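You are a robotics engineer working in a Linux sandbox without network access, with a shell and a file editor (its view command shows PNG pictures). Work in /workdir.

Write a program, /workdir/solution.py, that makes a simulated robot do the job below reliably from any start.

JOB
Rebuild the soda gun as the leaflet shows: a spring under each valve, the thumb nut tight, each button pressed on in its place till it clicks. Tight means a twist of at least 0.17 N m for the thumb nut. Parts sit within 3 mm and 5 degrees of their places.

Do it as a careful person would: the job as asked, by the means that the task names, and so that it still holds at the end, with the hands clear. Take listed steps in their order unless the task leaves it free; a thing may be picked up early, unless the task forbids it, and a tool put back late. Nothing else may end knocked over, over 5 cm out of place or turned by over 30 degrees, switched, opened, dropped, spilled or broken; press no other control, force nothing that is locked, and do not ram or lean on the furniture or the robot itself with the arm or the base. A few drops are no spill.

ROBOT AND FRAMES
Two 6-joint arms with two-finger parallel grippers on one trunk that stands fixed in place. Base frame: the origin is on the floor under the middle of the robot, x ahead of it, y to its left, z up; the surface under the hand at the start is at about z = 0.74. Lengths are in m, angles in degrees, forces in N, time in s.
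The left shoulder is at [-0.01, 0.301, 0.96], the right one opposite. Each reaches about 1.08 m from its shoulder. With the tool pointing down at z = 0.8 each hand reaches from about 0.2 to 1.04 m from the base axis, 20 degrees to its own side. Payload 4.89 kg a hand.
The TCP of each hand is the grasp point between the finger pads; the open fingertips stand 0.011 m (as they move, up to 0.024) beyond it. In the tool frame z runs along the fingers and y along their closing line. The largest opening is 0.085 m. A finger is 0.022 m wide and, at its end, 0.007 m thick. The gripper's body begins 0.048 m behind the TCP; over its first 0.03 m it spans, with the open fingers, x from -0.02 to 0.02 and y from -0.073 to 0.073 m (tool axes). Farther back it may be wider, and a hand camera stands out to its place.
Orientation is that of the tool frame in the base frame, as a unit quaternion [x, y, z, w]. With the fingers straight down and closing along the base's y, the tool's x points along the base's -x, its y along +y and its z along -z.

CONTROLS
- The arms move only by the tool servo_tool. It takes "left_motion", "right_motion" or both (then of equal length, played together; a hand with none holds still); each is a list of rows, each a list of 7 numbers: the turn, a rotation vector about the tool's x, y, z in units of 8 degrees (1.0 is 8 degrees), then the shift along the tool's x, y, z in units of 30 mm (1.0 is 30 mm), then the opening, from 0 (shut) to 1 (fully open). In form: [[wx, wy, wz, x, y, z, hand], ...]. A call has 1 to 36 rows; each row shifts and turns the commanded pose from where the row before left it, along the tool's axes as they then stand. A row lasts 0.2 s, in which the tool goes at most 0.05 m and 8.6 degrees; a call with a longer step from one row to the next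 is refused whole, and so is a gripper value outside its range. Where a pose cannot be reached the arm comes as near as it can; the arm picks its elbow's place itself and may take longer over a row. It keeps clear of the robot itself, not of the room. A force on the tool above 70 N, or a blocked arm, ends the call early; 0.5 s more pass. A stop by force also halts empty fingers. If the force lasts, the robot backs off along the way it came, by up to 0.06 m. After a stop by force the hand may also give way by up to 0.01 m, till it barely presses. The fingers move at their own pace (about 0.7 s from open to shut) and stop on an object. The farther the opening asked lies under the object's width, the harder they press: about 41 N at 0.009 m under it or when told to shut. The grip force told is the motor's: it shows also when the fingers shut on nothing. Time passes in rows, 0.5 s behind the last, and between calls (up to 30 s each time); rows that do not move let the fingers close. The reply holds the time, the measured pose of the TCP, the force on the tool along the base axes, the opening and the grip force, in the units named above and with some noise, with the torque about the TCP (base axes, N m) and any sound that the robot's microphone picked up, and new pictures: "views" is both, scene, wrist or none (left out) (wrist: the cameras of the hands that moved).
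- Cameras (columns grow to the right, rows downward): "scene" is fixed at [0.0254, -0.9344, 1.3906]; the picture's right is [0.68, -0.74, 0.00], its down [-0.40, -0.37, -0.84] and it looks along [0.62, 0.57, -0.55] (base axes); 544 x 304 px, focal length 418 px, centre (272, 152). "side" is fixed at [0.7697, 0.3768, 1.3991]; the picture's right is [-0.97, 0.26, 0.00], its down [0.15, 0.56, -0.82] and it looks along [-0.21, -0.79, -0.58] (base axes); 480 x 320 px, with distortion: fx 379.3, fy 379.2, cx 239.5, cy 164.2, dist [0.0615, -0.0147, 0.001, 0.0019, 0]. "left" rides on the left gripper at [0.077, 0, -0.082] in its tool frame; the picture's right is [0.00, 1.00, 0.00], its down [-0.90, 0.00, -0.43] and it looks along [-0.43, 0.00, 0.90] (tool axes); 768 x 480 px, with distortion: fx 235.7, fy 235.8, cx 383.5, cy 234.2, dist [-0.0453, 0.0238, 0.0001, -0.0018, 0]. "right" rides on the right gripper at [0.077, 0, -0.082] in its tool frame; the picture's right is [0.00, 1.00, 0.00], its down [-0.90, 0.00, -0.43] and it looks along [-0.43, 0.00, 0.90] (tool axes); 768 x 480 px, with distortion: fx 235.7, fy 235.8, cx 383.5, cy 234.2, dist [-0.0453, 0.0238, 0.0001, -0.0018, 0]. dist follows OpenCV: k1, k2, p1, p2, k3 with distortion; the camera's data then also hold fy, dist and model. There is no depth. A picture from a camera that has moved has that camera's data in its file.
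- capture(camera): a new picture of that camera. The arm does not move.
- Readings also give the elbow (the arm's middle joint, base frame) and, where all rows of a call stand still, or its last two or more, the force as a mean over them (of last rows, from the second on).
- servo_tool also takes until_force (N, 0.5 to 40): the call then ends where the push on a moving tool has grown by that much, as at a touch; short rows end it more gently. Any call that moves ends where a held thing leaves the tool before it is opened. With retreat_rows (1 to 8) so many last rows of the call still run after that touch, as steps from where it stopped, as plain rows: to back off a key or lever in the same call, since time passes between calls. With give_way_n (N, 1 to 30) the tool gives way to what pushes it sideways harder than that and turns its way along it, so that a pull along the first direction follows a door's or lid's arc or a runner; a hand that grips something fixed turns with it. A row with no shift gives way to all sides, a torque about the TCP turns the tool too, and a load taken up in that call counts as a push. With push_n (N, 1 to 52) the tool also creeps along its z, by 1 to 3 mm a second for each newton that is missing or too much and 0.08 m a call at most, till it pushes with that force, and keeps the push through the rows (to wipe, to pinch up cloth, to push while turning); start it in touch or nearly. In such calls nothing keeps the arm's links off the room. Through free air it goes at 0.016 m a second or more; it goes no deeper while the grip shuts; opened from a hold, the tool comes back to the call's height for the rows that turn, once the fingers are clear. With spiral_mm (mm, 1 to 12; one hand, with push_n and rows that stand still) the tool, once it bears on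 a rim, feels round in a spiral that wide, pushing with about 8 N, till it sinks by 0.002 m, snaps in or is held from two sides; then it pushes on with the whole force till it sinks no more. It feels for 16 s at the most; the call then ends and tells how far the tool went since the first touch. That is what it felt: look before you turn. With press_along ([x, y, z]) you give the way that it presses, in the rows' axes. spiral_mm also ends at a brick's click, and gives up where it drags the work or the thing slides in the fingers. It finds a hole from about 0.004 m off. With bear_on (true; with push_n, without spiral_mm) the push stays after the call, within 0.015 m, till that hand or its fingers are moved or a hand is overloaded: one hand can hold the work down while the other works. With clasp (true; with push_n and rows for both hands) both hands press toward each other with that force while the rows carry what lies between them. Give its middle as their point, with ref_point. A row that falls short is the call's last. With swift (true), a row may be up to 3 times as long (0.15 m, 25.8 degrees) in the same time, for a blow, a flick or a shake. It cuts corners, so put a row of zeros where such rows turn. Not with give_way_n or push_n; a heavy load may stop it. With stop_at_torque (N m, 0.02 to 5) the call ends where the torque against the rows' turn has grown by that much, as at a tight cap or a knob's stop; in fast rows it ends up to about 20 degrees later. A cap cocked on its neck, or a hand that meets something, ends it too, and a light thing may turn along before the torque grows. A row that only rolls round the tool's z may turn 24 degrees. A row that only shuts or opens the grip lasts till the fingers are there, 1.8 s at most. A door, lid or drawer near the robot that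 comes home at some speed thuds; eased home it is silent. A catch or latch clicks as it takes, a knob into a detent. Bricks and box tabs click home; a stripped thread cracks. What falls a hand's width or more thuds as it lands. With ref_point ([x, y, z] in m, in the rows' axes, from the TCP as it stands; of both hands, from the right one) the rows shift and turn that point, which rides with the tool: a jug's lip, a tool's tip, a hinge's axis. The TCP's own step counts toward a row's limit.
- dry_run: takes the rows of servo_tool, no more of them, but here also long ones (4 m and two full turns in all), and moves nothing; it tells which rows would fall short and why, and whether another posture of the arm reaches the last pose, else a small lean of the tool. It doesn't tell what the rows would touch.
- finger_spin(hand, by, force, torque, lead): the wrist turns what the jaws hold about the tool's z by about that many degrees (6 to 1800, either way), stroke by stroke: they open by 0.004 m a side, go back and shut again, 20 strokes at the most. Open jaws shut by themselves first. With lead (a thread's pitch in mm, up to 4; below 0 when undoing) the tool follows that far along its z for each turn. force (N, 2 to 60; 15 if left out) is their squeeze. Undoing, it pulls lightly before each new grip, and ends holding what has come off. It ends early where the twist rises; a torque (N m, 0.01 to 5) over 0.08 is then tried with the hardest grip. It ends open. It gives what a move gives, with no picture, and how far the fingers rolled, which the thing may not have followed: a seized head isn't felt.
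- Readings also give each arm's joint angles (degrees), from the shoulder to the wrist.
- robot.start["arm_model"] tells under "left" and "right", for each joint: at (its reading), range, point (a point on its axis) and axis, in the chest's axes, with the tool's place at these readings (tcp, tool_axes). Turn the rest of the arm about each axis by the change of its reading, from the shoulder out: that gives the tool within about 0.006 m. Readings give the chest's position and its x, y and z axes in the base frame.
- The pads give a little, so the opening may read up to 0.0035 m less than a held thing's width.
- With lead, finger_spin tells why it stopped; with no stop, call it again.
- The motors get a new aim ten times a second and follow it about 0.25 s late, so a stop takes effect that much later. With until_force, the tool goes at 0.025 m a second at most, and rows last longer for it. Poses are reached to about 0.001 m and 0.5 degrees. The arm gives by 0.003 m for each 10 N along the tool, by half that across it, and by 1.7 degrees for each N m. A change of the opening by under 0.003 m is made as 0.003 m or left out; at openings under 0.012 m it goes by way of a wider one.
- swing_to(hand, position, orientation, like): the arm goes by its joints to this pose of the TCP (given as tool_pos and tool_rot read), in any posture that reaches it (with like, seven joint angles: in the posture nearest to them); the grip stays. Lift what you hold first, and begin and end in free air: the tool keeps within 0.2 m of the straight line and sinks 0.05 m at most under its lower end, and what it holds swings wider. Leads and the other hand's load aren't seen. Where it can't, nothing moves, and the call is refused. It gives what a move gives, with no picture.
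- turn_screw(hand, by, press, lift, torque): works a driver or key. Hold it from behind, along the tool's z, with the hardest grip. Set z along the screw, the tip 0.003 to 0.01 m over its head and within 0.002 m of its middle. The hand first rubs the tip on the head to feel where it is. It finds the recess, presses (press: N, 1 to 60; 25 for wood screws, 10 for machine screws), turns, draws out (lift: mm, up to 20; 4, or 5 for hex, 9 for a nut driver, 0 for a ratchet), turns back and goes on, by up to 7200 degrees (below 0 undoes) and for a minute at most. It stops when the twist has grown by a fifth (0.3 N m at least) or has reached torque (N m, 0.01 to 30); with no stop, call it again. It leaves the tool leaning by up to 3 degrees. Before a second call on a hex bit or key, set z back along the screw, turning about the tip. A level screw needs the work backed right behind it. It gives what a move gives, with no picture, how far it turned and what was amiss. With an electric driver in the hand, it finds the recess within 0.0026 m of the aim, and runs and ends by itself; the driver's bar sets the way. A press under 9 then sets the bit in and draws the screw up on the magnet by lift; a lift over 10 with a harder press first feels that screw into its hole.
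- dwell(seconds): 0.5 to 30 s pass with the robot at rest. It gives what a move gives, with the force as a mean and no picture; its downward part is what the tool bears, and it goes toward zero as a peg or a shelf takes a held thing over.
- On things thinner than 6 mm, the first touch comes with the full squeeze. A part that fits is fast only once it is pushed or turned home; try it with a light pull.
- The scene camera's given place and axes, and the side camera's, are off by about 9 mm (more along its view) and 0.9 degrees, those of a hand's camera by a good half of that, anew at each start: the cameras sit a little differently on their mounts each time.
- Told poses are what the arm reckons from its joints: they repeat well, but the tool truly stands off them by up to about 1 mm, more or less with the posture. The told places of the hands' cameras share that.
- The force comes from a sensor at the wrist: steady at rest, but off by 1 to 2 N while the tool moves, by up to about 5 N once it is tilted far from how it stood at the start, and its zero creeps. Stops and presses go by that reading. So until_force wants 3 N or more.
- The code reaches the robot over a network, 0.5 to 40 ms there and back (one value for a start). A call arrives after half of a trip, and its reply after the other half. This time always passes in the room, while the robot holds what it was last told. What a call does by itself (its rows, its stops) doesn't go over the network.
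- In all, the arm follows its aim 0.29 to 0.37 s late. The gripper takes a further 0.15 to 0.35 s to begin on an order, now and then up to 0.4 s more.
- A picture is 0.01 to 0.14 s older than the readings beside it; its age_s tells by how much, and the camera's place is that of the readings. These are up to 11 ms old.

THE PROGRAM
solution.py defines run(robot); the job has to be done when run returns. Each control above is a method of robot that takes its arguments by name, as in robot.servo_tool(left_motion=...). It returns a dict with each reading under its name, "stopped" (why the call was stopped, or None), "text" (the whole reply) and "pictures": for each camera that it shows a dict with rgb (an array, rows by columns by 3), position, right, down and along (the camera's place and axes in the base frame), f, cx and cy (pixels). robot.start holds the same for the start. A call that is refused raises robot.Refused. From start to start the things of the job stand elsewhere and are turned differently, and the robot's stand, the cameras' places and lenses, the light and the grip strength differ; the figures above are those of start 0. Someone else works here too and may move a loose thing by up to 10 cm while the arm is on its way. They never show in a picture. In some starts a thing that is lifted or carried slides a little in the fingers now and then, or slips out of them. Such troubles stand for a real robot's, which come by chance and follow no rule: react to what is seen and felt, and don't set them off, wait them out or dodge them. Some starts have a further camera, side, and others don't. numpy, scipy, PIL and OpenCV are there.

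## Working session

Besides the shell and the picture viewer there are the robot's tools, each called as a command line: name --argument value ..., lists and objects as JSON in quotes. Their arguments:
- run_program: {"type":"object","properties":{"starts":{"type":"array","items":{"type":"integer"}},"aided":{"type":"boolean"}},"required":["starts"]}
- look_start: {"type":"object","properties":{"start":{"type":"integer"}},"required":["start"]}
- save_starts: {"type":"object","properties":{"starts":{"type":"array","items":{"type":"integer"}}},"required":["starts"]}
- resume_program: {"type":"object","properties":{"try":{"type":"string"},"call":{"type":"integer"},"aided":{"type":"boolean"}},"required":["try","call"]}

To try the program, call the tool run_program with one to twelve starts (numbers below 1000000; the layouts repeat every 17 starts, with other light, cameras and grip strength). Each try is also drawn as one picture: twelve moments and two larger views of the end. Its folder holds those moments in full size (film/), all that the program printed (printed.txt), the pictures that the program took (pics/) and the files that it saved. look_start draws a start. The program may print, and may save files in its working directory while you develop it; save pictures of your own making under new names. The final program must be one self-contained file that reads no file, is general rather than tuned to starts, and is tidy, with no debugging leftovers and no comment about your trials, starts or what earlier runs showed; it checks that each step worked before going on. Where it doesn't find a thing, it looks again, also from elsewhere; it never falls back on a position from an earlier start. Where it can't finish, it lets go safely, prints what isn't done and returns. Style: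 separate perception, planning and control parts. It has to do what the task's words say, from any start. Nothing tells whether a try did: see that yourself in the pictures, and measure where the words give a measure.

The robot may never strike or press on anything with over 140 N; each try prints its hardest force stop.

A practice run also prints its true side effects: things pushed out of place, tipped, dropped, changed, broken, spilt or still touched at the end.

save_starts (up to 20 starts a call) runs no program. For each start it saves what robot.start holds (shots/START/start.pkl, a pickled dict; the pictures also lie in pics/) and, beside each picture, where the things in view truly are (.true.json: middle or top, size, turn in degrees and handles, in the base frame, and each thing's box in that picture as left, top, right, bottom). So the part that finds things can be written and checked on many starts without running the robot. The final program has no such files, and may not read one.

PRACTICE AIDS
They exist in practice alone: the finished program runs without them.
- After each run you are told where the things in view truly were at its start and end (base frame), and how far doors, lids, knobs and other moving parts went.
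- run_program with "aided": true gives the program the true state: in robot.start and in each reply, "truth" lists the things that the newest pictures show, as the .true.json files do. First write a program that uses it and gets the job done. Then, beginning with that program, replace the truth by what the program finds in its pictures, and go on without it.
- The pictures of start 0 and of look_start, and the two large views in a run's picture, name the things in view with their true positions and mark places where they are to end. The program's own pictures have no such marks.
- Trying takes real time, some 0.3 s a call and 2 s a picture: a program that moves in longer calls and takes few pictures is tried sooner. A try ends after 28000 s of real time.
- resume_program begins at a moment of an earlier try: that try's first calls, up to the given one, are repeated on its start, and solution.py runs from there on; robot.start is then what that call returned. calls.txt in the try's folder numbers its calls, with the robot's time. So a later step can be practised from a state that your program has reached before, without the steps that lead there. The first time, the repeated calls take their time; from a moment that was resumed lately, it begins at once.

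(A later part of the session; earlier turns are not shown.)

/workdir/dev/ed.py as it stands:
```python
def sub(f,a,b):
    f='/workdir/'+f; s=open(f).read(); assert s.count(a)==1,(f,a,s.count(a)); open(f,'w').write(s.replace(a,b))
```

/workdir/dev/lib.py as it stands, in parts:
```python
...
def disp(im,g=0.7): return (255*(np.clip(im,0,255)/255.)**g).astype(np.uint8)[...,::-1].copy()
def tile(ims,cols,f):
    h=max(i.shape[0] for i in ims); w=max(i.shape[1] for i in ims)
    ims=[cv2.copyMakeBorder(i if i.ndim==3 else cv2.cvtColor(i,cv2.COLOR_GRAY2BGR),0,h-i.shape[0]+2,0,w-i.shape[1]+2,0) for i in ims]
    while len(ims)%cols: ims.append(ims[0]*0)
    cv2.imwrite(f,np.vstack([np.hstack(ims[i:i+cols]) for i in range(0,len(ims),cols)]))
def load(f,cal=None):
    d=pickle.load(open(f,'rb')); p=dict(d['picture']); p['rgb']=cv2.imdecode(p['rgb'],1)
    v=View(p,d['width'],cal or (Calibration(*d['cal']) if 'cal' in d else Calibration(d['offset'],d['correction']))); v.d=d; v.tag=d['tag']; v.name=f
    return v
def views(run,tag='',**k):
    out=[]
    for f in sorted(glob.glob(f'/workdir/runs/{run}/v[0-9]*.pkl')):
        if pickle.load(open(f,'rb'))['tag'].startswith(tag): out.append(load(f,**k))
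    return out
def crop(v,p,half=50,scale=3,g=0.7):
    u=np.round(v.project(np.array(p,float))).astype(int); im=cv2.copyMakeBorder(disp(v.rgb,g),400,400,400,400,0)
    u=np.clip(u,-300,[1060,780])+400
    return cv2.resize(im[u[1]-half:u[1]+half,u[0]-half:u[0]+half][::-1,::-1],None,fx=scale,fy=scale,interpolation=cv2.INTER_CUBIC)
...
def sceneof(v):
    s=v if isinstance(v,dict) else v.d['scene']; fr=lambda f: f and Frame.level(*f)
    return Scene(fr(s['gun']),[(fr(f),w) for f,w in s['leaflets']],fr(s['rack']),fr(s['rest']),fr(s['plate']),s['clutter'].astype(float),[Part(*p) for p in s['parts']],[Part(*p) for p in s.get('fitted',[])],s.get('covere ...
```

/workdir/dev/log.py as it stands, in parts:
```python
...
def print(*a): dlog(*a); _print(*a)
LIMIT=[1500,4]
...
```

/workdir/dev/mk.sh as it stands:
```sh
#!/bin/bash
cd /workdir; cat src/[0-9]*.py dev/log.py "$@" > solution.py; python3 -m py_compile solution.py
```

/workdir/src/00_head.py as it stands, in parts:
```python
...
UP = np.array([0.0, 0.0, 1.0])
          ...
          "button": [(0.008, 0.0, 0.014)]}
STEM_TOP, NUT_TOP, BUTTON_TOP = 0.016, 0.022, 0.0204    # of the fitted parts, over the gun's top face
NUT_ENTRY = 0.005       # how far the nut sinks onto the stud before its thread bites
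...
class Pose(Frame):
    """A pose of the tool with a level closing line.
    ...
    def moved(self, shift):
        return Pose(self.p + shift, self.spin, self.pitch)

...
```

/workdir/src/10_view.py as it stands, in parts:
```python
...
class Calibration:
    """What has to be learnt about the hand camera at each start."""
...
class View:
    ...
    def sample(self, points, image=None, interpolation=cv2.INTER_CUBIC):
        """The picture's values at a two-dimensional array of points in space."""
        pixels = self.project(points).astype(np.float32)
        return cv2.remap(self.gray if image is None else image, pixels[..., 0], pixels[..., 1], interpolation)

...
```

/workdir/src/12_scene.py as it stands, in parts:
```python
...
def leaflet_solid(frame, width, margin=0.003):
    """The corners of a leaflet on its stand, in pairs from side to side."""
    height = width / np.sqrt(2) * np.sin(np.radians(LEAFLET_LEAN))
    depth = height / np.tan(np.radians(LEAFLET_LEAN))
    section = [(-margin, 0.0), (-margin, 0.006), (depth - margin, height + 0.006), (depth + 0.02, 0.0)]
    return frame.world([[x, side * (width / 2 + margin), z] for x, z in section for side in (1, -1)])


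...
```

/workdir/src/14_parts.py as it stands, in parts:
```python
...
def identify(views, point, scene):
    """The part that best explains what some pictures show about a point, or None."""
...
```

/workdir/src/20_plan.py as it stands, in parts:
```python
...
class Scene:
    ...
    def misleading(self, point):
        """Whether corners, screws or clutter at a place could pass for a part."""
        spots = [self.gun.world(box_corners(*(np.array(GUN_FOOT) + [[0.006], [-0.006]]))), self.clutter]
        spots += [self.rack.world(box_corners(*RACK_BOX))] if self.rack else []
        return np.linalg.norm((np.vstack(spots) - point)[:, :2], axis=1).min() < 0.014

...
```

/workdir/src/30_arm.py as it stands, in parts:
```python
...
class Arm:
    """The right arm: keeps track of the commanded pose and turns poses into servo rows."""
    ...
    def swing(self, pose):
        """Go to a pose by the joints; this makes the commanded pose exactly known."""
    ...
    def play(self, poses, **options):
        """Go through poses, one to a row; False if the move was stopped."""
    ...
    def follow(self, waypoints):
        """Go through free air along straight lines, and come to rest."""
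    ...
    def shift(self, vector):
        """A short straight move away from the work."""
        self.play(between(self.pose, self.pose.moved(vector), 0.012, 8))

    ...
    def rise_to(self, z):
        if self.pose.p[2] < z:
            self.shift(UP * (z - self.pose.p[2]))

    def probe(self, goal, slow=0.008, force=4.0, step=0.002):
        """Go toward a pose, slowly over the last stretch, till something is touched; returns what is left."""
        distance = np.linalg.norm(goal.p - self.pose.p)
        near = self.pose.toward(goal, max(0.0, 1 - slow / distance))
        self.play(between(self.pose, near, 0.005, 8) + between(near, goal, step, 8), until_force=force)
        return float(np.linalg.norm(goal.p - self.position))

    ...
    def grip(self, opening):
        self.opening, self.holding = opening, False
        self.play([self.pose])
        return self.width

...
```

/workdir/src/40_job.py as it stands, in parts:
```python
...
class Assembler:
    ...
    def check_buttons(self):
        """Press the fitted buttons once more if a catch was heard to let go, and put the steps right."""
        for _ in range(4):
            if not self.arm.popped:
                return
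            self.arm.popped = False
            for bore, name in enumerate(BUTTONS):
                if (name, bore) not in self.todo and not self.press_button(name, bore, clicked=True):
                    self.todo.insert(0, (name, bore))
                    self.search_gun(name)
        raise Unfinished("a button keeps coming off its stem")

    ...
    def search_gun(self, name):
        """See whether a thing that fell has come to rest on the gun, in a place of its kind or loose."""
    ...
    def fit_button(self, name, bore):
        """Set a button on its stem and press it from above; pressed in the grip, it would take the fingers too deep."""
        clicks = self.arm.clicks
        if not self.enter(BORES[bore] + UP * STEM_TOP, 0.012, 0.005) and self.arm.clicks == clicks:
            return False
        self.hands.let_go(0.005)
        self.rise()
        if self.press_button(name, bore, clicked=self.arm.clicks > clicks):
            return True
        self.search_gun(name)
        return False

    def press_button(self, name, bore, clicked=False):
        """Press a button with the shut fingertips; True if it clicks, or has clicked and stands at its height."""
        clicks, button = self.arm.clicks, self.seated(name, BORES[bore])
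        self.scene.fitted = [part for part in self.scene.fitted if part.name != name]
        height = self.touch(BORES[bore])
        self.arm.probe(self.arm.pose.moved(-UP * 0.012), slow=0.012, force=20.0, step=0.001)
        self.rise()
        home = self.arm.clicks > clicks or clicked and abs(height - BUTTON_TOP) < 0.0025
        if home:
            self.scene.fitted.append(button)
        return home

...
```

View /tmp/ends.png

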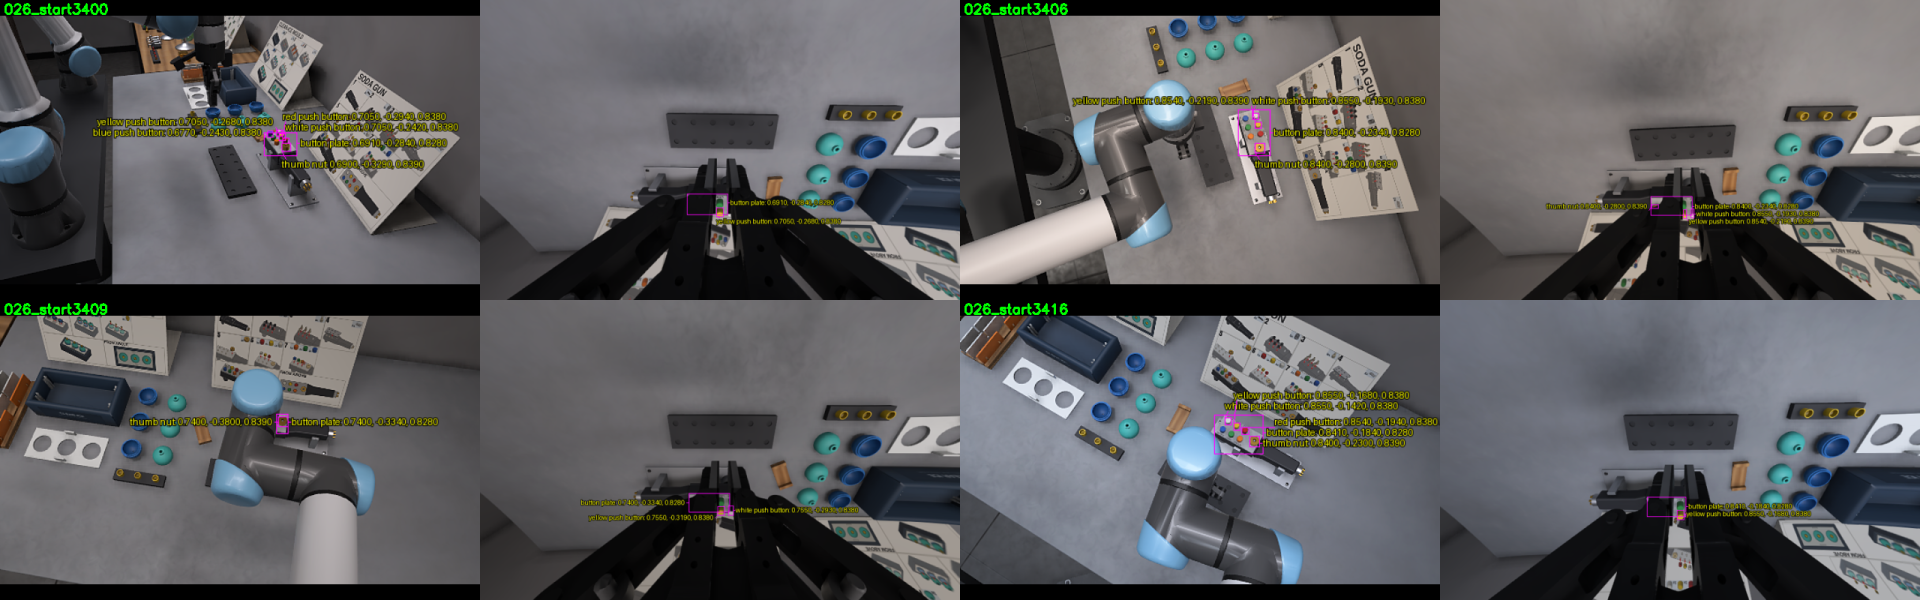

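```bash
cd /workdir && for r in 026_start3406 026_start3409 026_start3400; do echo $r; grep -B2 -A1 "'until_force': 20" runs/$r/log.txt | grep '^  #' | sed "s/{'stopped': .stopped in row \([0-9]*\).*the force on the tool[^}]*\('heard[^}]*\)\?/row\1 \2/; s/{'until_force': \([0-9.]*\)}/u\1/" | cut -c1-120 | head -36; done; grep -h "'until_force': 20" runs/026_start3406/log.txt | sed -n 2p
```

```text
026_start3406
  #285 servo11 u4.0 t771.3 p[0.8543, -0.2449, 0.8702] F[-0.3, -0.5, 1.6] w0.0000 f32 row10 }
  #286 servo13 u20.0 t774.9 p[0.8543, -0.2446, 0.8691] F[-0.6, -0.1, 3.6] w0.0000 f33 row13 }
  #287 servo4  t776.4 p[0.8538, -0.2445, 0.8989] F[-0.1, -0.1, -0.1] w0.0000 f35 
  #313 servo11 u4.0 t850.0 p[0.8542, -0.2191, 0.8703] F[-0.3, -0.6, 1.4] w0.0000 f33 row10 }
  #314 servo13 u20.0 t853.4 p[0.8543, -0.219, 0.8703] F[-1.3, -0.1, 4.3] w0.0000 f33 row13 }
  #315 servo4  t854.8 p[0.854, -0.2191, 0.8989] F[0.2, -0.2, -0.3] w0.0000 f34 
  #330 servo11 u4.0 t885.7 p[0.8543, -0.1928, 0.8703] F[0.1, -0.3, 1.4] w0.0000 f33 row10 }
  #331 servo13 u20.0 t888.9 p[0.8548, -0.1927, 0.8688] F[-0.1, -1.1, 19.8] w0.0000 f33 {'heard': 'snap'}
  #332 servo4  t890.4 p[0.8537, -0.193, 0.8997] F[0.0, 0.0, 0.1] w0.0000 f35 
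  #347 servo11 u4.0 t918.8 p[0.8259, -0.2449, 0.8702] F[-0.2, 0.1, 2.1] w0.0000 f33 row10 }
  #348 servo13 u20.0 t922.4 p[0.8259, -0.2443, 0.869] F[-1.3, -0.3, 3.9] w0.0000 f33 row13 }
  #349 servo4  t923.9 p[0.8258, -0.2455, 0.8989] F[0.1, -0.1, -0.2] w0.0000 f35 
  #364 servo11 u4.0 t952.1 p[0.8263, -0.2189, 0.8702] F[0.5, 0.2, 1.2] w0.0000 f33 row10 }
  #365 servo13 u20.0 t955.6 p[0.8263, -0.2187, 0.8691] F[-0.7, -0.3, 3.8] w0.0000 f33 row13 }
  #366 servo4  t957.1 p[0.8262, -0.2188, 0.8991] F[0.0, -0.1, -0.2] w0.0000 f35 
  #381 servo11 u4.0 t985.5 p[0.826, -0.1929, 0.8703] F[0.3, -0.3, 1.6] w0.0000 f33 row10 }
  #382 servo13 u20.0 t989.0 p[0.826, -0.1927, 0.8689] F[-0.4, -0.5, 4.2] w0.0000 f32 row13 }
  #383 servo4  t990.5 p[0.8261, -0.1928, 0.8994] F[-0.4, -0.4, 0.3] w0.0000 f34 
  #387 servo11 u4.0 t996.6 p[0.8536, -0.2453, 0.8691] F[0.3, 0.4, 1.3] w0.0000 f33 row11 }
  #388 servo13 u20.0 t1000.0 p[0.8536, -0.2453, 0.8691] F[-0.8, 0.3, 3.6] w0.0000 f33 row13 }
  #389 servo4  t1001.4 p[0.8534, -0.2452, 0.8992] F[-0.4, -0.5, 0.9] w0.0000 f35 
  #393 servo11 u4.0 t1007.2 p[0.854, -0.2186, 0.8703] F[-0.2, -0.2, 1.5] w0.0000 f33 row10 }
  #394 servo13 u20.0 t1010.5 p[0.8539, -0.2185, 0.8703] F[-0.8, 0.1, 3.7] w0.0000 f32 row13 }
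  #395 servo4  t1012.0 p[0.8537, -0.2196, 0.8988] F[-0.2, 0.0, -0.4] w0.0000 f34 
  #399 servo11 u4.0 t1017.7 p[0.8536, -0.1932, 0.869] F[-0.4, -0.2, 1.7] w0.0000 f33 row10 }
  #400 servo13 u20.0 t1021.5 p[0.8538, -0.193, 0.8689] F[-1.8, -0.4, 4.1] w0.0000 f32 row13 }
  #401 servo4  t1022.9 p[0.8539, -0.193, 0.8991] F[-0.3, -0.4, 0.4] w0.0000 f34 
  #405 servo11 u4.0 t1029.0 p[0.8257, -0.2448, 0.8691] F[-0.5, -0.3, 2.0] w0.0000 f33 row11 }
  #406 servo13 u20.0 t1032.3 p[0.8256, -0.2448, 0.8691] F[-1.4, -0.6, 4.2] w0.0000 f33 row13 }
  #407 servo4  t1033.8 p[0.8255, -0.2449, 0.8987] F[-0.1, -0.1, -0.1] w0.0000 f35 
  #411 servo11 u4.0 t1039.7 p[0.8261, -0.2189, 0.869] F[-0.2, -0.2, 1.6] w0.0000 f33 row11 }
  #412 servo13 u20.0 t1043.0 p[0.8264, -0.2189, 0.869] F[-1.2, -0.1, 3.0] w0.0000 f32 row13 }
  #413 servo4  t1044.5 p[0.826, -0.2188, 0.8993] F[0.2, 0.0, -0.2] w0.0000 f34 
  #417 servo11 u4.0 t1050.4 p[0.8261, -0.1931, 0.8691] F[-0.2, 0.0, 1.3] w0.0000 f33 row11 }
  #418 servo13 u20.0 t1053.7 p[0.8261, -0.1931, 0.8691] F[-1.0, -0.4, 4.1] w0.0000 f33 row13 }
  #419 servo4  t1055.2 p[0.8259, -0.1931, 0.8986] F[0.2, -0.2, 0.1] w0.0000 f35 
026_start3409
  #227 servo11 u4.0 t633.6 p[0.7545, -0.3446, 0.8713] F[-2.0, 1.2, 2.2] w0.0000 f11 row10 }
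  #228 servo13 u20.0 t636.7 p[0.7546, -0.3446, 0.8712] F[-2.4, 0.8, 4.3] w0.0000 f12 row13 }
  #229 servo4  t638.2 p[0.7542, -0.3445, 0.8995] F[-1.6, 1.1, 0.3] w0.0000 f17 
  #244 servo11 u4.0 t665.4 p[0.7541, -0.3191, 0.8713] F[-1.9, 1.5, 1.9] w0.0000 f11 row10 }
  #245 servo13 u20.0 t668.8 p[0.7545, -0.3192, 0.8704] F[-3.3, 0.9, 4.4] w0.0000 f11 row13 }
  #246 servo4  t670.3 p[0.7545, -0.319, 0.8988] F[-1.8, 1.7, -0.1] w0.0000 f16 
  #261 servo11 u4.0 t700.6 p[0.7548, -0.2926, 0.8715] F[-1.5, 1.5, 1.6] w0.0000 f12 row10 }
  #262 servo13 u20.0 t704.1 p[0.7547, -0.2928, 0.8703] F[-2.2, 1.6, 3.3] w0.0000 f11 row13 }
  #263 servo4  t705.6 p[0.7541, -0.2929, 0.8992] F[-1.3, 1.1, 0.5] w0.0000 f16 
  #278 servo11 u4.0 t732.8 p[0.7266, -0.3444, 0.8713] F[-1.9, 1.2, 2.3] w0.0000 f11 row10 }
  #279 servo13 u20.0 t736.1 p[0.7263, -0.3445, 0.8702] F[-2.1, 1.4, 3.6] w0.0000 f12 row13 }
  #280 servo4  t737.6 p[0.7259, -0.3445, 0.8993] F[-1.2, 1.5, 0.4] w0.0000 f17 
  #312 servo11 u4.0 t805.4 p[0.7263, -0.3189, 0.8714] F[-1.1, 1.1, 1.8] w0.0000 f11 row10 }
  #313 servo13 u20.0 t808.6 p[0.7266, -0.3189, 0.8704] F[-1.5, 1.3, 3.0] w0.0000 f11 row13 }
  #314 servo4  t810.1 p[0.7264, -0.3187, 0.8988] F[-1.4, 0.9, 0.2] w0.0000 f17 
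  #329 servo11 u4.0 t839.2 p[0.7264, -0.2925, 0.8715] F[-0.8, 1.4, 2.1] w0.0000 f11 row10 }
  #330 servo13 u20.0 t842.5 p[0.7266, -0.2924, 0.8704] F[-1.0, 1.1, 3.2] w0.0000 f11 row13 }
  #331 servo4  t844.0 p[0.7265, -0.2924, 0.899] F[-1.5, 0.8, 0.3] w0.0000 f17 
  #335 servo11 u4.0 t850.0 p[0.7546, -0.3448, 0.8712] F[-1.4, 1.0, 1.9] w0.0000 f11 row10 }
  #336 servo13 u20.0 t853.0 p[0.7547, -0.3448, 0.8711] F[-2.4, 1.2, 5.0] w0.0000 f11 row13 }
  #337 servo4  t854.5 p[0.7545, -0.3448, 0.8997] F[-0.9, 1.1, 1.0] w0.0000 f17 
  #341 servo11 u4.0 t860.4 p[0.7546, -0.3188, 0.8704] F[-1.3, 1.0, 2.0] w0.0000 f11 row10 }
  #342 servo13 u20.0 t863.5 p[0.7547, -0.3188, 0.8704] F[-2.2, 1.2, 4.4] w0.0000 f12 row13 }
  #343 servo4  t865.0 p[0.7542, -0.3187, 0.8992] F[-0.5, 1.3, 0.4] w0.0000 f17 
  #347 servo11 u4.0 t870.9 p[0.7547, -0.2926, 0.8703] F[-1.2, 1.7, 1.9] w0.0000 f11 row10 }
  #348 servo13 u20.0 t874.1 p[0.7548, -0.2927, 0.8702] F[-2.4, 1.1, 4.2] w0.0000 f11 row13 }
  #349 servo4  t875.6 p[0.7545, -0.2927, 0.8992] F[-0.7, 1.2, 0.6] w0.0000 f17 
  #353 servo11 u4.0 t881.6 p[0.7266, -0.3448, 0.8702] F[-1.0, 0.9, 1.7] w0.0000 f11 row10 }
  #354 servo13 u20.0 t884.6 p[0.7266, -0.3448, 0.8701] F[-1.7, 0.9, 3.7] w0.0000 f11 row13 }
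  #355 servo4  t886.1 p[0.726, -0.3444, 0.8994] F[-0.8, 1.2, 0.8] w0.0000 f17 
  #359 servo11 u4.0 t892.0 p[0.7263, -0.319, 0.8703] F[-1.4, 1.3, 1.7] w0.0000 f11 row10 }
  #360 servo13 u20.0 t895.1 p[0.7264, -0.3191, 0.8703] F[-1.5, 1.2, 2.3] w0.0000 f11 row13 }
  #361 servo4  t896.6 p[0.7261, -0.319, 0.8989] F[-1.3, 0.9, 0.4] w0.0000 f16 
  #365 servo11 u4.0 t902.4 p[0.7264, -0.2928, 0.8703] F[-1.3, 1.3, 1.4] w0.0000 f11 row10 }
  #366 servo13 u20.0 t905.5 p[0.7265, -0.2928, 0.8703] F[-1.6, 1.0, 3.0] w0.0000 f11 row13 }
  #367 servo4  t907.0 p[0.7262, -0.2927, 0.8988] F[-1.0, 1.1, 1.0] w0.0000 f17 
026_start3400
  #267 servo11 u4.0 t733.4 p[0.7044, -0.2943, 0.8701] F[0.5, -0.1, 0.5] w0.0000 f25 row10 }
  #268 servo13 u20.0 t736.7 p[0.7047, -0.2942, 0.869] F[-0.6, 0.0, 1.1] w0.0000 f24 row13 }
  #269 servo4  t738.1 p[0.7046, -0.2943, 0.8991] F[0.5, -0.1, -0.6] w0.0000 f28 
  #284 servo11 u4.0 t765.7 p[0.7046, -0.2685, 0.8702] F[0.7, 0.3, 0.6] w0.0000 f25 row10 }
  #285 servo13 u20.0 t769.0 p[0.7047, -0.2686, 0.869] F[-0.3, 0.0, 2.1] w0.0000 f25 row13 }
  #286 servo4  t770.5 p[0.7042, -0.2685, 0.8987] F[0.1, 0.0, -0.7] w0.0000 f28 
  #301 servo11 u4.0 t798.6 p[0.7043, -0.2423, 0.8703] F[0.4, 0.3, 1.0] w0.0000 f25 row10 }
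  #302 servo13 u20.0 t801.9 p[0.705, -0.242, 0.869] F[-0.1, 0.1, 3.1] w0.0000 f25 row13 }
  #303 servo4  t803.4 p[0.7045, -0.2419, 0.8997] F[0.4, 0.1, -0.6] w0.0000 f28 
  #318 servo11 u4.0 t833.7 p[0.6769, -0.2944, 0.8703] F[0.4, 0.0, 1.0] w0.0000 f25 row10 }
  #319 servo13 u20.0 t836.9 p[0.6771, -0.2945, 0.8689] F[-0.4, 0.6, 1.8] w0.0000 f25 row13 }
  #320 servo4  t838.4 p[0.6762, -0.2943, 0.8993] F[0.6, 0.4, -0.4] w0.0000 f28 
  #335 servo11 u4.0 t865.5 p[0.6764, -0.2685, 0.8702] F[0.3, 0.0, 0.8] w0.0000 f25 row10 }
  #336 servo13 u20.0 t868.7 p[0.6767, -0.2686, 0.869] F[-0.7, 0.3, 1.6] w0.0000 f25 row13 }
  #337 servo4  t870.2 p[0.6761, -0.2686, 0.8989] F[0.2, 0.4, -0.8] w0.0000 f28 
  #352 servo11 u4.0 t902.6 p[0.6762, -0.2424, 0.8702] F[0.4, -0.1, 0.9] w0.0000 f25 row10 }
  #353 servo13 u20.0 t905.8 p[0.6763, -0.2426, 0.869] F[-0.4, -0.1, 2.2] w0.0000 f25 row13 }
  #354 servo4  t907.3 p[0.6762, -0.2425, 0.8995] F[0.4, -0.1, -1.0] w0.0000 f28 
  #358 servo11 u4.0 t913.3 p[0.7041, -0.2949, 0.8688] F[0.2, -0.3, 0.4] w0.0000 f25 row10 }
  #359 servo13 u20.0 t916.4 p[0.7042, -0.2949, 0.8688] F[-0.2, -0.2, 1.4] w0.0000 f25 row13 }
  #360 servo4  t917.8 p[0.7045, -0.295, 0.8993] F[0.2, 0.1, -1.1] w0.0000 f28 
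  #364 servo11 u4.0 t923.6 p[0.7046, -0.2681, 0.869] F[-0.1, 0.0, 0.2] w0.0000 f25 row10 }
  #365 servo13 u20.0 t926.7 p[0.7046, -0.2682, 0.869] F[-0.4, 0.0, 1.8] w0.0000 f25 row13 }
  #366 servo4  t928.2 p[0.704, -0.2683, 0.8989] F[0.5, -0.5, -1.0] w0.0000 f28 
  #370 servo11 u4.0 t934.0 p[0.7042, -0.2428, 0.8689] F[-0.1, -0.1, 0.8] w0.0000 f25 row10 }
  #371 servo13 u20.0 t937.1 p[0.7048, -0.2426, 0.8691] F[-1.2, 0.2, 2.0] w0.0000 f26 row13 }
  #372 servo4  t938.6 p[0.704, -0.2422, 0.8992] F[0.3, 0.4, -0.9] w0.0000 f28 
  #376 servo11 u4.0 t944.5 p[0.6768, -0.2947, 0.8689] F[0.2, -0.5, 0.1] w0.0000 f25 row10 }
  #377 servo13 u20.0 t947.5 p[0.6765, -0.2946, 0.8689] F[0.1, 0.4, 1.7] w0.0000 f25 row12 }
  #378 servo4  t949.0 p[0.6763, -0.2948, 0.8995] F[-0.1, 0.3, -0.8] w0.0000 f29 
  #382 servo11 u4.0 t955.0 p[0.6764, -0.2688, 0.8688] F[0.6, 0.3, 0.3] w0.0000 f25 row11 }
  #383 servo13 u20.0 t958.0 p[0.6764, -0.2688, 0.8688] F[0.0, 0.4, 1.5] w0.0000 f24 row12 }
  #384 servo4  t959.4 p[0.6763, -0.2686, 0.8998] F[0.1, 0.1, -1.1] w0.0000 f28 
  #388 servo11 u4.0 t965.2 p[0.6766, -0.2423, 0.8691] F[0.1, -0.1, 0.6] w0.0000 f25 row10 }
  #389 servo13 u20.0 t968.2 p[0.6764, -0.2423, 0.8691] F[-0.2, -0.3, 1.5] w0.0000 f25 row13 }
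  #390 servo4  t969.7 p[0.6762, -0.2422, 0.8996] F[0.1, -0.1, -1.1] w0.0000 f29 
  #314 servo13 {'until_force': 20.0} t853.4 p[0.8543, -0.219, 0.8703] F[-1.3, -0.1, 4.3] w0.0000 f33 {'stopped': "stopped in row 13 (right hand): the force on the tool changed by as much as was asked; the commanded pose now lies on the row's line, as far along as the tool got", 'heard': 'snap'}
```

```bash
cd /workdir && sed -n '220,224p;366,372p' runs/026_start3409/calls.txt | cut -c1-150; grep -A3 -B2 "^  #222 " runs/026_start3409/log.txt | cut -c1-400; cat > dev/x4.py <<'EOF'

def _run(robot):
    LIMIT[:]=[3000,12]
    arm=Arm(robot); arm.opening=0.0; arm.swing(Pose(arm.pose.p,-90))
    def tr(tag):
        r=robot.capture(camera='right')
        print(tag,[(t['name'][:6],t['centre'],{k:v for k,v in t.items() if k not in('name','centre','box','size')}) for t in r.get('truth') or [] if t['name'].startswith(('red','yell'))])
    P={'red':[0.7546,-0.3447],'yellow':[0.7546,-0.3189]}
    tr('start')
    for n in P:
        arm.opening=0.022; arm.follow([Pose([*P[n],0.9],-90)]); arm.grip(0.022)
        arm.probe(Pose([*P[n],0.8655],-90),slow=0.0); arm.grip(0.0); out=[]
        for k in range(12):
            p=arm.pose.moved(UP*0.0008); arm.play([p,p,p]); r=arm.reading
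            out.append('%.4f %.1f %s'%(arm.position[2],r['right_wrist_force'][2],r.get('heard') or ''))
        print(n,'pull',' | '.join(out)); tr(n)
        out=[]
        for k in range(20):
            p=arm.pose.moved(-UP*0.0008); arm.play([p,p,p]); r=arm.reading
            out.append('%.4f %.1f %s'%(arm.position[2],r['right_wrist_force'][2],r.get('heard') or ''))
        print(n,'push',' | '.join(out))
        arm.shift(UP*0.004); arm.grip(0.021); arm.rise_to(0.9); tr(n)
EOF
dev/mk.sh dev/x4.py
```

```text
220 622.2 s servo_tool
221 625.2 s servo_tool
222 626.7 s servo_tool
223 628.0 s servo_tool
224 629.3 s servo_tool
366 905.5 s servo_tool
367 907.0 s servo_tool
368 908.3 s servo_tool
369 909.2 s servo_tool
370 912.7 s servo_tool
371 913.6 s swing_to
  #221 servo12 {'until_force': 4.0} t625.2 p[0.7543, -0.3446, 0.8651] F[-1.7, 1.2, 1.5] w0.0157 f20 {'stopped': "stopped in row 12 (right hand): the force on the tool changed by as much as was asked; the commanded pose now lies on the row's line, as far along as the tool got"}
> enter  -> True 0.6s
  #222 servo2  t626.7 p[0.7543, -0.3446, 0.8651] F[-1.3, 1.4, 0.6] w0.0211 f0 {'heard': 'snap'}
  #223 servo3  t628.0 p[0.7542, -0.3446, 0.9] F[-0.6, 1.0, 0.2] w0.0211 f0 
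  #224 servo3  t629.3 p[0.7542, -0.3446, 0.8937] F[-1.0, 0.8, 0.8] w0.0000 f17 
  #225 swing  t630.2 p[0.7542, -0.3446, 0.8938] F[-1.3, 0.8, 0.6] w0.0000 f17 
```

resume_program --try "026_start3409" --call 367 --aided true

```text
start 3409: the program ran to its end; ended at 1011 s after 84 calls; force stops 0; side effects: none; picture: runs/027_start3409/film.png
truly, at the start (base frame, m): valve spring middle [0.546, -0.11, 0.748], turned -144.0 degrees; valve spool middle [0.444, -0.315, 0.754], turned 63.0 degrees; valve spring middle [0.767, -0.221, 0.748], turned 124.0 degrees; valve spool middle [0.812, -0.259, 0.754], turned 51.0 degrees; valve spring middle [0.833, -0.546, 0.748], turned 74.0 degrees; valve spool middle [0.479, -0.304, 0.754], turned -27.0 degrees; valve spring middle [0.667, -0.39, 0.748], turned 108.0 degrees; valve spool middle [0.557, -0.158, 0.754], turned -69.0 degrees; valve spring middle [0.534, -0.552, 0.748], turned 168.0 degrees; valve spool middle [0.677, -0.231, 0.754], turned 167.0 degrees; valve spring middle [0.685, -0.553, 0.748], turned -32.0 degrees; valve spool middle [0.662, -0.346, 0.754], turned 57.0 degrees; button plate middle [0.722, -0.142, 0.756], turned 26.0 degrees; thumb nut middle [0.7, -0.651, 0.748], turned -72.0 degrees; white push button middle [0.833, -0.337, 0.747], turned 72.0 degrees; yellow push button middle [0.462, -0.363, 0.747], turned -46.0 degrees
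truly, at the end (base frame, m): valve spring middle [0.754, -0.318, 0.805], turned -131.0 degrees; valve spool middle [0.754, -0.345, 0.827], turned 63.0 degrees; valve spring middle [0.727, -0.319, 0.805], turned 135.0 degrees; valve spring middle [0.726, -0.293, 0.805], turned 76.0 degrees; valve spool middle [0.755, -0.319, 0.827], turned -29.0 degrees; valve spring middle [0.754, -0.293, 0.805], turned 172.0 degrees; valve spool middle [0.754, -0.292, 0.827], turned -69.0 degrees; valve spring middle [0.755, -0.345, 0.805], turned 167.0 degrees; valve spool middle [0.727, -0.319, 0.827], turned 167.0 degrees; valve spring middle [0.727, -0.345, 0.805], turned -8.0 degrees; valve spool middle [0.727, -0.345, 0.827], turned 127.0 degrees; button plate middle [0.74, -0.334, 0.828], turned -90.0 degrees; thumb nut middle [0.741, -0.379, 0.839], turned -94.0 degrees; white push button middle [0.755, -0.293, 0.838], turned 132.0 degrees; yellow push button middle [0.754, -0.319, 0.838], turned -46.0 degrees; red push button middle [0.754, -0.344, 0.839], turned -170.0 degrees
start [('yellow', [0.755, -0.319, 0.838], {'yaw': -46.0, 'tilt': 0, 'foot_top_z': [0.831, 0.845]})]
red pull 0.8660 1.0  | 0.8660 -1.9  | 0.8665 -3.8  | 0.8672 -3.6  | 0.8677 -3.8  | 0.8682 -3.9  | 0.8700 -3.7  | 0.8700 -3.5  | 0.8709 -4.0  | 0.8719 -4.3  | 0.8726 -4.5  | 0.8734 -4.4 
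red [('yellow', [0.754, -0.32, 0.847], {'yaw': -46.0, 'tilt': 2, 'foot_top_z': [0.839, 0.854]})]
red push 0.8734 -4.1  | 0.8729 -2.4  | 0.8729 -2.3  | 0.8714 -1.7  | 0.8712 -1.5  | 0.8697 -2.2  | 0.8695 -1.1  | 0.8676 -3.4  | 0.8667 -2.6  | 0.8667 -2.8  | 0.8660 -1.2  | 0.8660 0.5  | 0.8660 3.2  | 0.8660 5.4  | 0.8660 7.2  | 0.8660 7.2  | 0.8659 9.1  | 0.8659 11.1  | 0.8657 12.7  | 0.8656 13.0 
red [('yellow', [0.754, -0.319, 0.838], {'yaw': -46.0, 'tilt': 0, 'foot_top_z': [0.831, 0.845]})]
yellow pull 0.8663 1.1  | 0.8663 -1.9  | 0.8668 -2.4  | 0.8678 -3.0  | 0.8687 -3.3  | 0.8687 -3.1  | 0.8688 -4.5  | 0.8701 -4.8  | 0.8719 -4.7  | 0.8719 -4.8  | 0.8732 -4.1  | 0.8737 -4.5 
yellow [('yellow', [0.754, -0.319, 0.846], {'yaw': -46.0, 'tilt': 1, 'foot_top_z': [0.838, 0.853]})]
yellow push 0.8739 -4.3  | 0.8737 -2.0  | 0.8727 -1.6  | 0.8727 -2.0  | 0.8717 -1.6  | 0.8708 -1.1  | 0.8686 -3.3  | 0.8677 -3.1  | 0.8673 -2.7  | 0.8664 -1.7  | 0.8663 -0.2  | 0.8663 3.0  | 0.8663 3.0  | 0.8663 5.0  | 0.8663 7.0  | 0.8663 8.6  | 0.8663 9.0  | 0.8663 10.9  | 0.8663 13.1  | 0.8662 15.1 
yellow [('yellow', [0.754, -0.319, 0.838], {'yaw': -46.0, 'tilt': 0, 'foot_top_z': [0.831, 0.845]})]
```

```bash
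cd /workdir && cat > /tmp/e.py <<'EOF'
exec(open('/workdir/dev/ed.py').read())
sub('src/00_head.py','0.016, 0.022, 0.0204 ','0.016, 0.022, 0.021  ')
sub('src/40_job.py','''        if self.press_button(name, bore, clicked=self.arm.clicks > clicks):
            return True
        self.search_gun(name)
        return False

    def press_button(self, name, bore, clicked=False):
        """Press a button with the shut fingertips; True if it clicks, or has clicked and stands at its height."""
''','''        home = self.press_button(name, bore)
        if home and self.arm.clicks == clicks:
            home = self.press_button(name, bore, force=33.0)
        if not home:
            self.search_gun(name)
        return home

    def press_button(self, name, bore, force=20.0):
        """Press a button with the shut fingertips; True if it clicks or is found to be home."""
''')
sub('src/40_job.py','slow=0.012, force=20.0, step=0.001)','slow=0.012, force=force, step=0.001)')
sub('src/40_job.py','self.arm.probe(self.arm.pose.moved(-UP * 0.012), slow=0.012, force=force, step=0.001)','self.arm.probe(self.arm.pose.moved(-UP * 0.018), slow=0.018, force=force, step=0.001)')
sub('src/40_job.py','home = self.arm.clicks > clicks or clicked and abs(height - BUTTON_TOP) < 0.0025','home = self.arm.clicks > clicks or abs(height - BUTTON_TOP) < 0.003')
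sub('src/40_job.py','self.press_button(name, bore, clicked=True)','self.press_button(name, bore)')
EOF
python3 /tmp/e.py; python3 dev/m1.py | tail -1; cat > dev/y3.py <<'EOF'
exec(open('/workdir/dev/lib.py').read())
runs=sorted(r for r in os.listdir('runs') if r[:3] in('022','023','024','025','026'))
ims=[]
for r in runs:
    vs=views(r,'explore'); v1=views(r,'inspect')[0]; sc=sceneof(v1)
    cal=Calibration(*v1.d['cal'])
    rel=np.array([p.centre-sc.gun.p for p in sc.parts if p.doubt<0.5])
    print(r,sc.gun.p[:2].round(2),len(rel),[(p.name,(p.centre-sc.gun.p)[:2].round(2).tolist(),round(p.doubt,2),sc.misleading(p.centre)) for p in sc.parts if p.doubt>0.3 and p.doubt<0.7 or p.centre[1]-sc.gun.p[1]>0.25])
    f,w=min(sc.leaflets,key=lambda l:np.linalg.norm(l[0].p-sc.gun.p))
    best=None
    for v in vs:
        v=load(v.name,cal); c=leaflet_solid(f,w,0)
        u,t=np.meshgrid(np.linspace(0,1,460),np.linspace(0.36,0,120))
        g=c[2]+u[...,None]*(c[3]-c[2])+t[...,None]*(c[4]-c[2])
        d=np.linalg.norm(v.camera.p-g[60,100])
        if best is None or d<best[0]: best=(d,disp(v.sample(g,v.rgb),0.9))
    ims.append(best[1])
tile(ims,3,'/tmp/b.png')
EOF
python3 dev/y3.py
```

```text
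[] ['spool', 'spool', 'spool', 'spool', 'spool', 'spool', 'nut', 'red', 'yellow', 'white', 'orange', 'green', 'blue']
022_start3407 [ 0.84 -0.22] 24 [('yellow', [-0.2, 0.39], 0.29, np.False_), ('white', [-0.19, 0.26], 0.29, np.True_), ('white', [-0.21, 0.26], 0.44, np.True_), ('yellow', [-0.2, 0.28], 0.48, np.True_), ('nut', [-0.2, 0.33], 0.56, np.True_), ('white', [0.15, 0.4], 0.8, np.False_)]
022_start3408 [ 0.79 -0.17] 23 [('yellow', [-0.2, 0.39], 0.26, np.False_), ('yellow', [-0.2, 0.33], 0.32, np.True_), ('white', [-0.21, 0.26], 0.42, np.True_), ('white', [-0.19, 0.26], 0.44, np.True_), ('white', [-0.19, 0.12], 0.55, np.True_), ('yellow', [-0.2, 0.28], 0.57, np.True_)]
023_start3402 [ 0.74 -0.17] 23 [('white', [-0.19, 0.26], 0.3, np.True_), ('spring', [0.12, 0.1], 0.37, np.False_), ('yellow', [-0.2, 0.33], 0.38, np.False_), ('white', [-0.21, 0.26], 0.43, np.True_), ('yellow', [-0.2, 0.28], 0.49, np.True_)]
023_start3404 [ 0.74 -0.17] 23 [('white', [-0.19, 0.26], 0.3, np.True_), ('yellow', [-0.2, 0.33], 0.35, np.True_), ('white', [-0.21, 0.26], 0.44, np.True_), ('yellow', [-0.2, 0.28], 0.52, np.True_), ('white', [-0.16, -0.18], 0.61, np.True_)]
023_start3405 [ 0.79 -0.22] 22 [('yellow', [-0.2, 0.33], 0.34, np.False_), ('white', [-0.19, 0.26], 0.39, np.True_), ('white', [-0.21, 0.26], 0.42, np.True_), ('yellow', [-0.2, 0.28], 0.5, np.True_), ('nut', [-0.2, 0.38], 0.57, np.True_)]
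023_start3409 [ 0.74 -0.32] 22 [('white', [-0.19, 0.26], 0.26, np.True_), ('yellow', [-0.2, 0.33], 0.36, np.False_), ('white', [-0.21, 0.26], 0.44, np.True_), ('yellow', [-0.2, 0.27], 0.52, np.True_)]
024_start3410 [ 0.69 -0.27] 22 [('spring', [-0.23, -0.1], 0.3, np.False_), ('yellow', [-0.2, 0.39], 0.32, np.False_), ('yellow', [-0.2, 0.33], 0.35, np.True_), ('white', [-0.19, 0.26], 0.37, np.True_), ('spring', [0.08, 0.18], 0.46, np.False_), ('white', [-0.21, 0.26], 0.53, np.True_), ('yellow', [-0.2, 0.28], 0.55, np.True_)]
024_start3411 [ 0.74 -0.17] 23 [('yellow', [-0.2, 0.33], 0.34, np.True_), ('white', [-0.19, 0.26], 0.35, np.True_), ('white', [-0.21, 0.26], 0.39, np.True_), ('yellow', [-0.2, 0.28], 0.51, np.True_)]
024_start3412 [ 0.79 -0.17] 23 [('yellow', [-0.2, 0.39], 0.27, np.False_), ('white', [-0.19, 0.26], 0.41, np.True_), ('white', [-0.21, 0.25], 0.49, np.True_), ('white', [-0.19, 0.12], 0.58, np.True_), ('yellow', [-0.2, 0.27], 0.59, np.True_), ('nut', [-0.2, 0.33], 0.62, np.True_)]
024_start3413 [ 0.89 -0.32] 22 [('white', [-0.21, 0.26], 0.4, np.True_), ('white', [-0.19, 0.26], 0.4, np.True_), ('yellow', [-0.2, 0.28], 0.52, np.True_), ('white', [0.16, 0.39], 0.67, np.False_), ('yellow', [-0.2, 0.33], 0.72, np.False_), ('white', [0.15, 0.38], 0.93, np.False_)]
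025_start3409 [ 0.74 -0.32] 23 [('yellow', [-0.2, 0.33], 0.34, np.True_), ('white', [-0.19, 0.26], 0.35, np.True_), ('white', [-0.21, 0.26], 0.42, np.True_), ('yellow', [-0.2, 0.28], 0.5, np.True_)]
025_start3411 [ 0.74 -0.17] 23 [('yellow', [-0.2, 0.39], 0.29, np.False_), ('white', [-0.19, 0.26], 0.35, np.True_), ('yellow', [-0.2, 0.33], 0.38, np.True_), ('white', [-0.21, 0.26], 0.39, np.True_), ('white', [-0.26, 0.14], 0.43, np.False_), ('yellow', [-0.2, 0.28], 0.5, np.True_)]
025_start3414 [ 0.74 -0.32] 23 [('yellow', [-0.2, 0.33], 0.25, np.True_), ('white', [-0.19, 0.26], 0.32, np.True_), ('yellow', [-0.2, 0.39], 0.34, np.False_), ('white', [-0.21, 0.26], 0.48, np.True_), ('yellow', [-0.2, 0.28], 0.53, np.True_)]
025_start3415 [ 0.74 -0.17] 23 [('yellow', [-0.2, 0.33], 0.3, np.True_), ('white', [-0.19, 0.26], 0.35, np.True_), ('white', [-0.21, 0.26], 0.47, np.True_), ('yellow', [-0.2, 0.28], 0.57, np.True_)]
026_start3400 [ 0.69 -0.27] 20 [('white', [-0.19, 0.26], 0.31, np.True_), ('white', [-0.21, 0.26], 0.52, np.True_), ('yellow', [-0.2, 0.27], 0.64, np.True_), ('yellow', [-0.2, 0.33], 0.65, np.True_)]
026_start3406 [ 0.84 -0.22] 22 [('yellow', [-0.2, 0.39], 0.29, np.False_), ('white', [-0.19, 0.26], 0.31, np.True_), ('white', [-0.21, 0.26], 0.41, np.True_), ('nut', [-0.2, 0.33], 0.52, np.True_), ('yellow', [-0.2, 0.28], 0.58, np.True_)]
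026_start3409 [ 0.74 -0.32] 23 [('white', [-0.19, 0.26], 0.3, np.True_), ('yellow', [-0.2, 0.33], 0.34, np.False_), ('white', [-0.21, 0.26], 0.42, np.True_), ('yellow', [-0.2, 0.28], 0.5, np.True_)]
026_start3416 [ 0.84 -0.17] 21 [('white', [-0.19, 0.26], 0.29, np.True_), ('white', [-0.21, 0.26], 0.48, np.True_), ('yellow', [-0.2, 0.27], 0.66, np.False_), ('nut', [-0.2, 0.33], 0.69, np.True_)]
```

View /tmp/b.png

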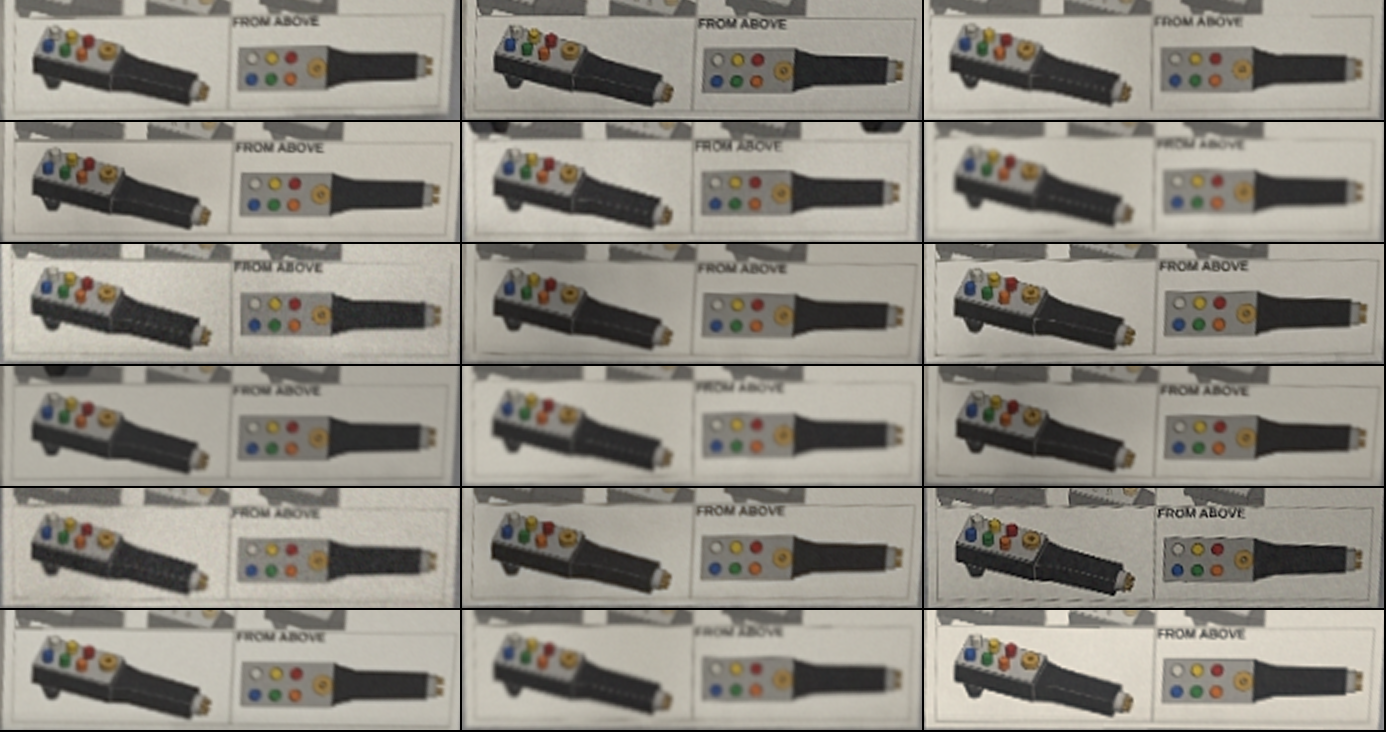

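```bash
cd /workdir && cat > dev/y4.py <<'EOF'
exec(open('/workdir/dev/lib.py').read())
from collections import defaultdict
runs=sorted(r for r in os.listdir('runs') if r[:3] in('020','021','022','023','024','025','026'))
ims=[]; stats=defaultdict(list)
for r in runs:
    groups=[]
    for f in sorted(glob.glob(f'runs/{r}/v[0-9]*.pkl')):
        t=pickle.load(open(f,'rb'))['tag']
        if t.startswith('inspect'):
            if groups and groups[-1][0]==t and int(f[-8:-4])-int(groups[-1][1][-1][-8:-4])<4: groups[-1][1].append(f)
            else: groups.append((t,[f]))
    for t,fs in groups:
        p=np.array(t.split()[2:],float); vs=[load(f) for f in fs]; sc=sceneof(vs[0])
        if p[1]-sc.gun.p[1]>0.245:
            a=identify(vs[:1],p,sc); b=a and identify(vs,a.centre,sc)
            print(r,t,len(vs),a and (a.name,round(a.score,2),round(a.doubt,2),a.axis.round(1)),b and (b.name,round(b.score,2),round(b.doubt,2),b.axis.round(1)))
            ims+=[crop(v,p,40,2) for v in vs[:5]]
    log=open(f'runs/{r}/log.txt').read()
    import re
    for m in re.finditer(r'> inspect \(\., (\w+)\[[^\]]*\](?: axis\[[^\]]*\])? ([0-9.]+)\) -> (\w+)\[[^\]]*\](?: axis\[[^\]]*\])? ([0-9.]+)',log):
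        stats[m[1]].append((float(m[2]),float(m[4])))
for k,v in stats.items(): v=np.array(v); print(k,len(v),'survey',np.percentile(v[:,0],[0,10,50]).round(2),'close',np.percentile(v[:,1],[0,10,50]).round(2))
tile(ims,10,'/tmp/b.png')
EOF
python3 dev/y4.py
```

```text
022_start3407 inspect yellow 0.6389 0.1678 0.7470 5 ('yellow', 0.62, 0.86, array([0., 0., 1.])) ('yellow', 0.49, 1.68, array([-0., -0., -1.]))
026_start3406 inspect yellow 0.6400 0.1682 0.7470 5 ('yellow', 0.66, 0.61, array([0., 0., 1.])) ('yellow', 0.5, 1.63, array([-0., -0., -1.]))
spring 128 survey [0.51 0.56 0.6 ] close [0.54 0.6  0.68]
spool 134 survey [0.54 0.67 0.73] close [0.63 0.66 0.7 ]
nut 21 survey [0.62 0.82 0.87] close [0.62 0.79 0.81]
red 22 survey [0.66 0.78 0.86] close [0.76 0.77 0.8 ]
yellow 20 survey [0.64 0.67 0.86] close [0.77 0.8  0.82]
white 22 survey [0.54 0.7  0.75] close [0.61 0.68 0.72]
orange 19 survey [0.74 0.82 0.88] close [0.78 0.8  0.82]
green 21 survey [0.74 0.75 0.82] close [0.71 0.73 0.77]
blue 22 survey [0.72 0.79 0.86] close [0.72 0.76 0.78]
```

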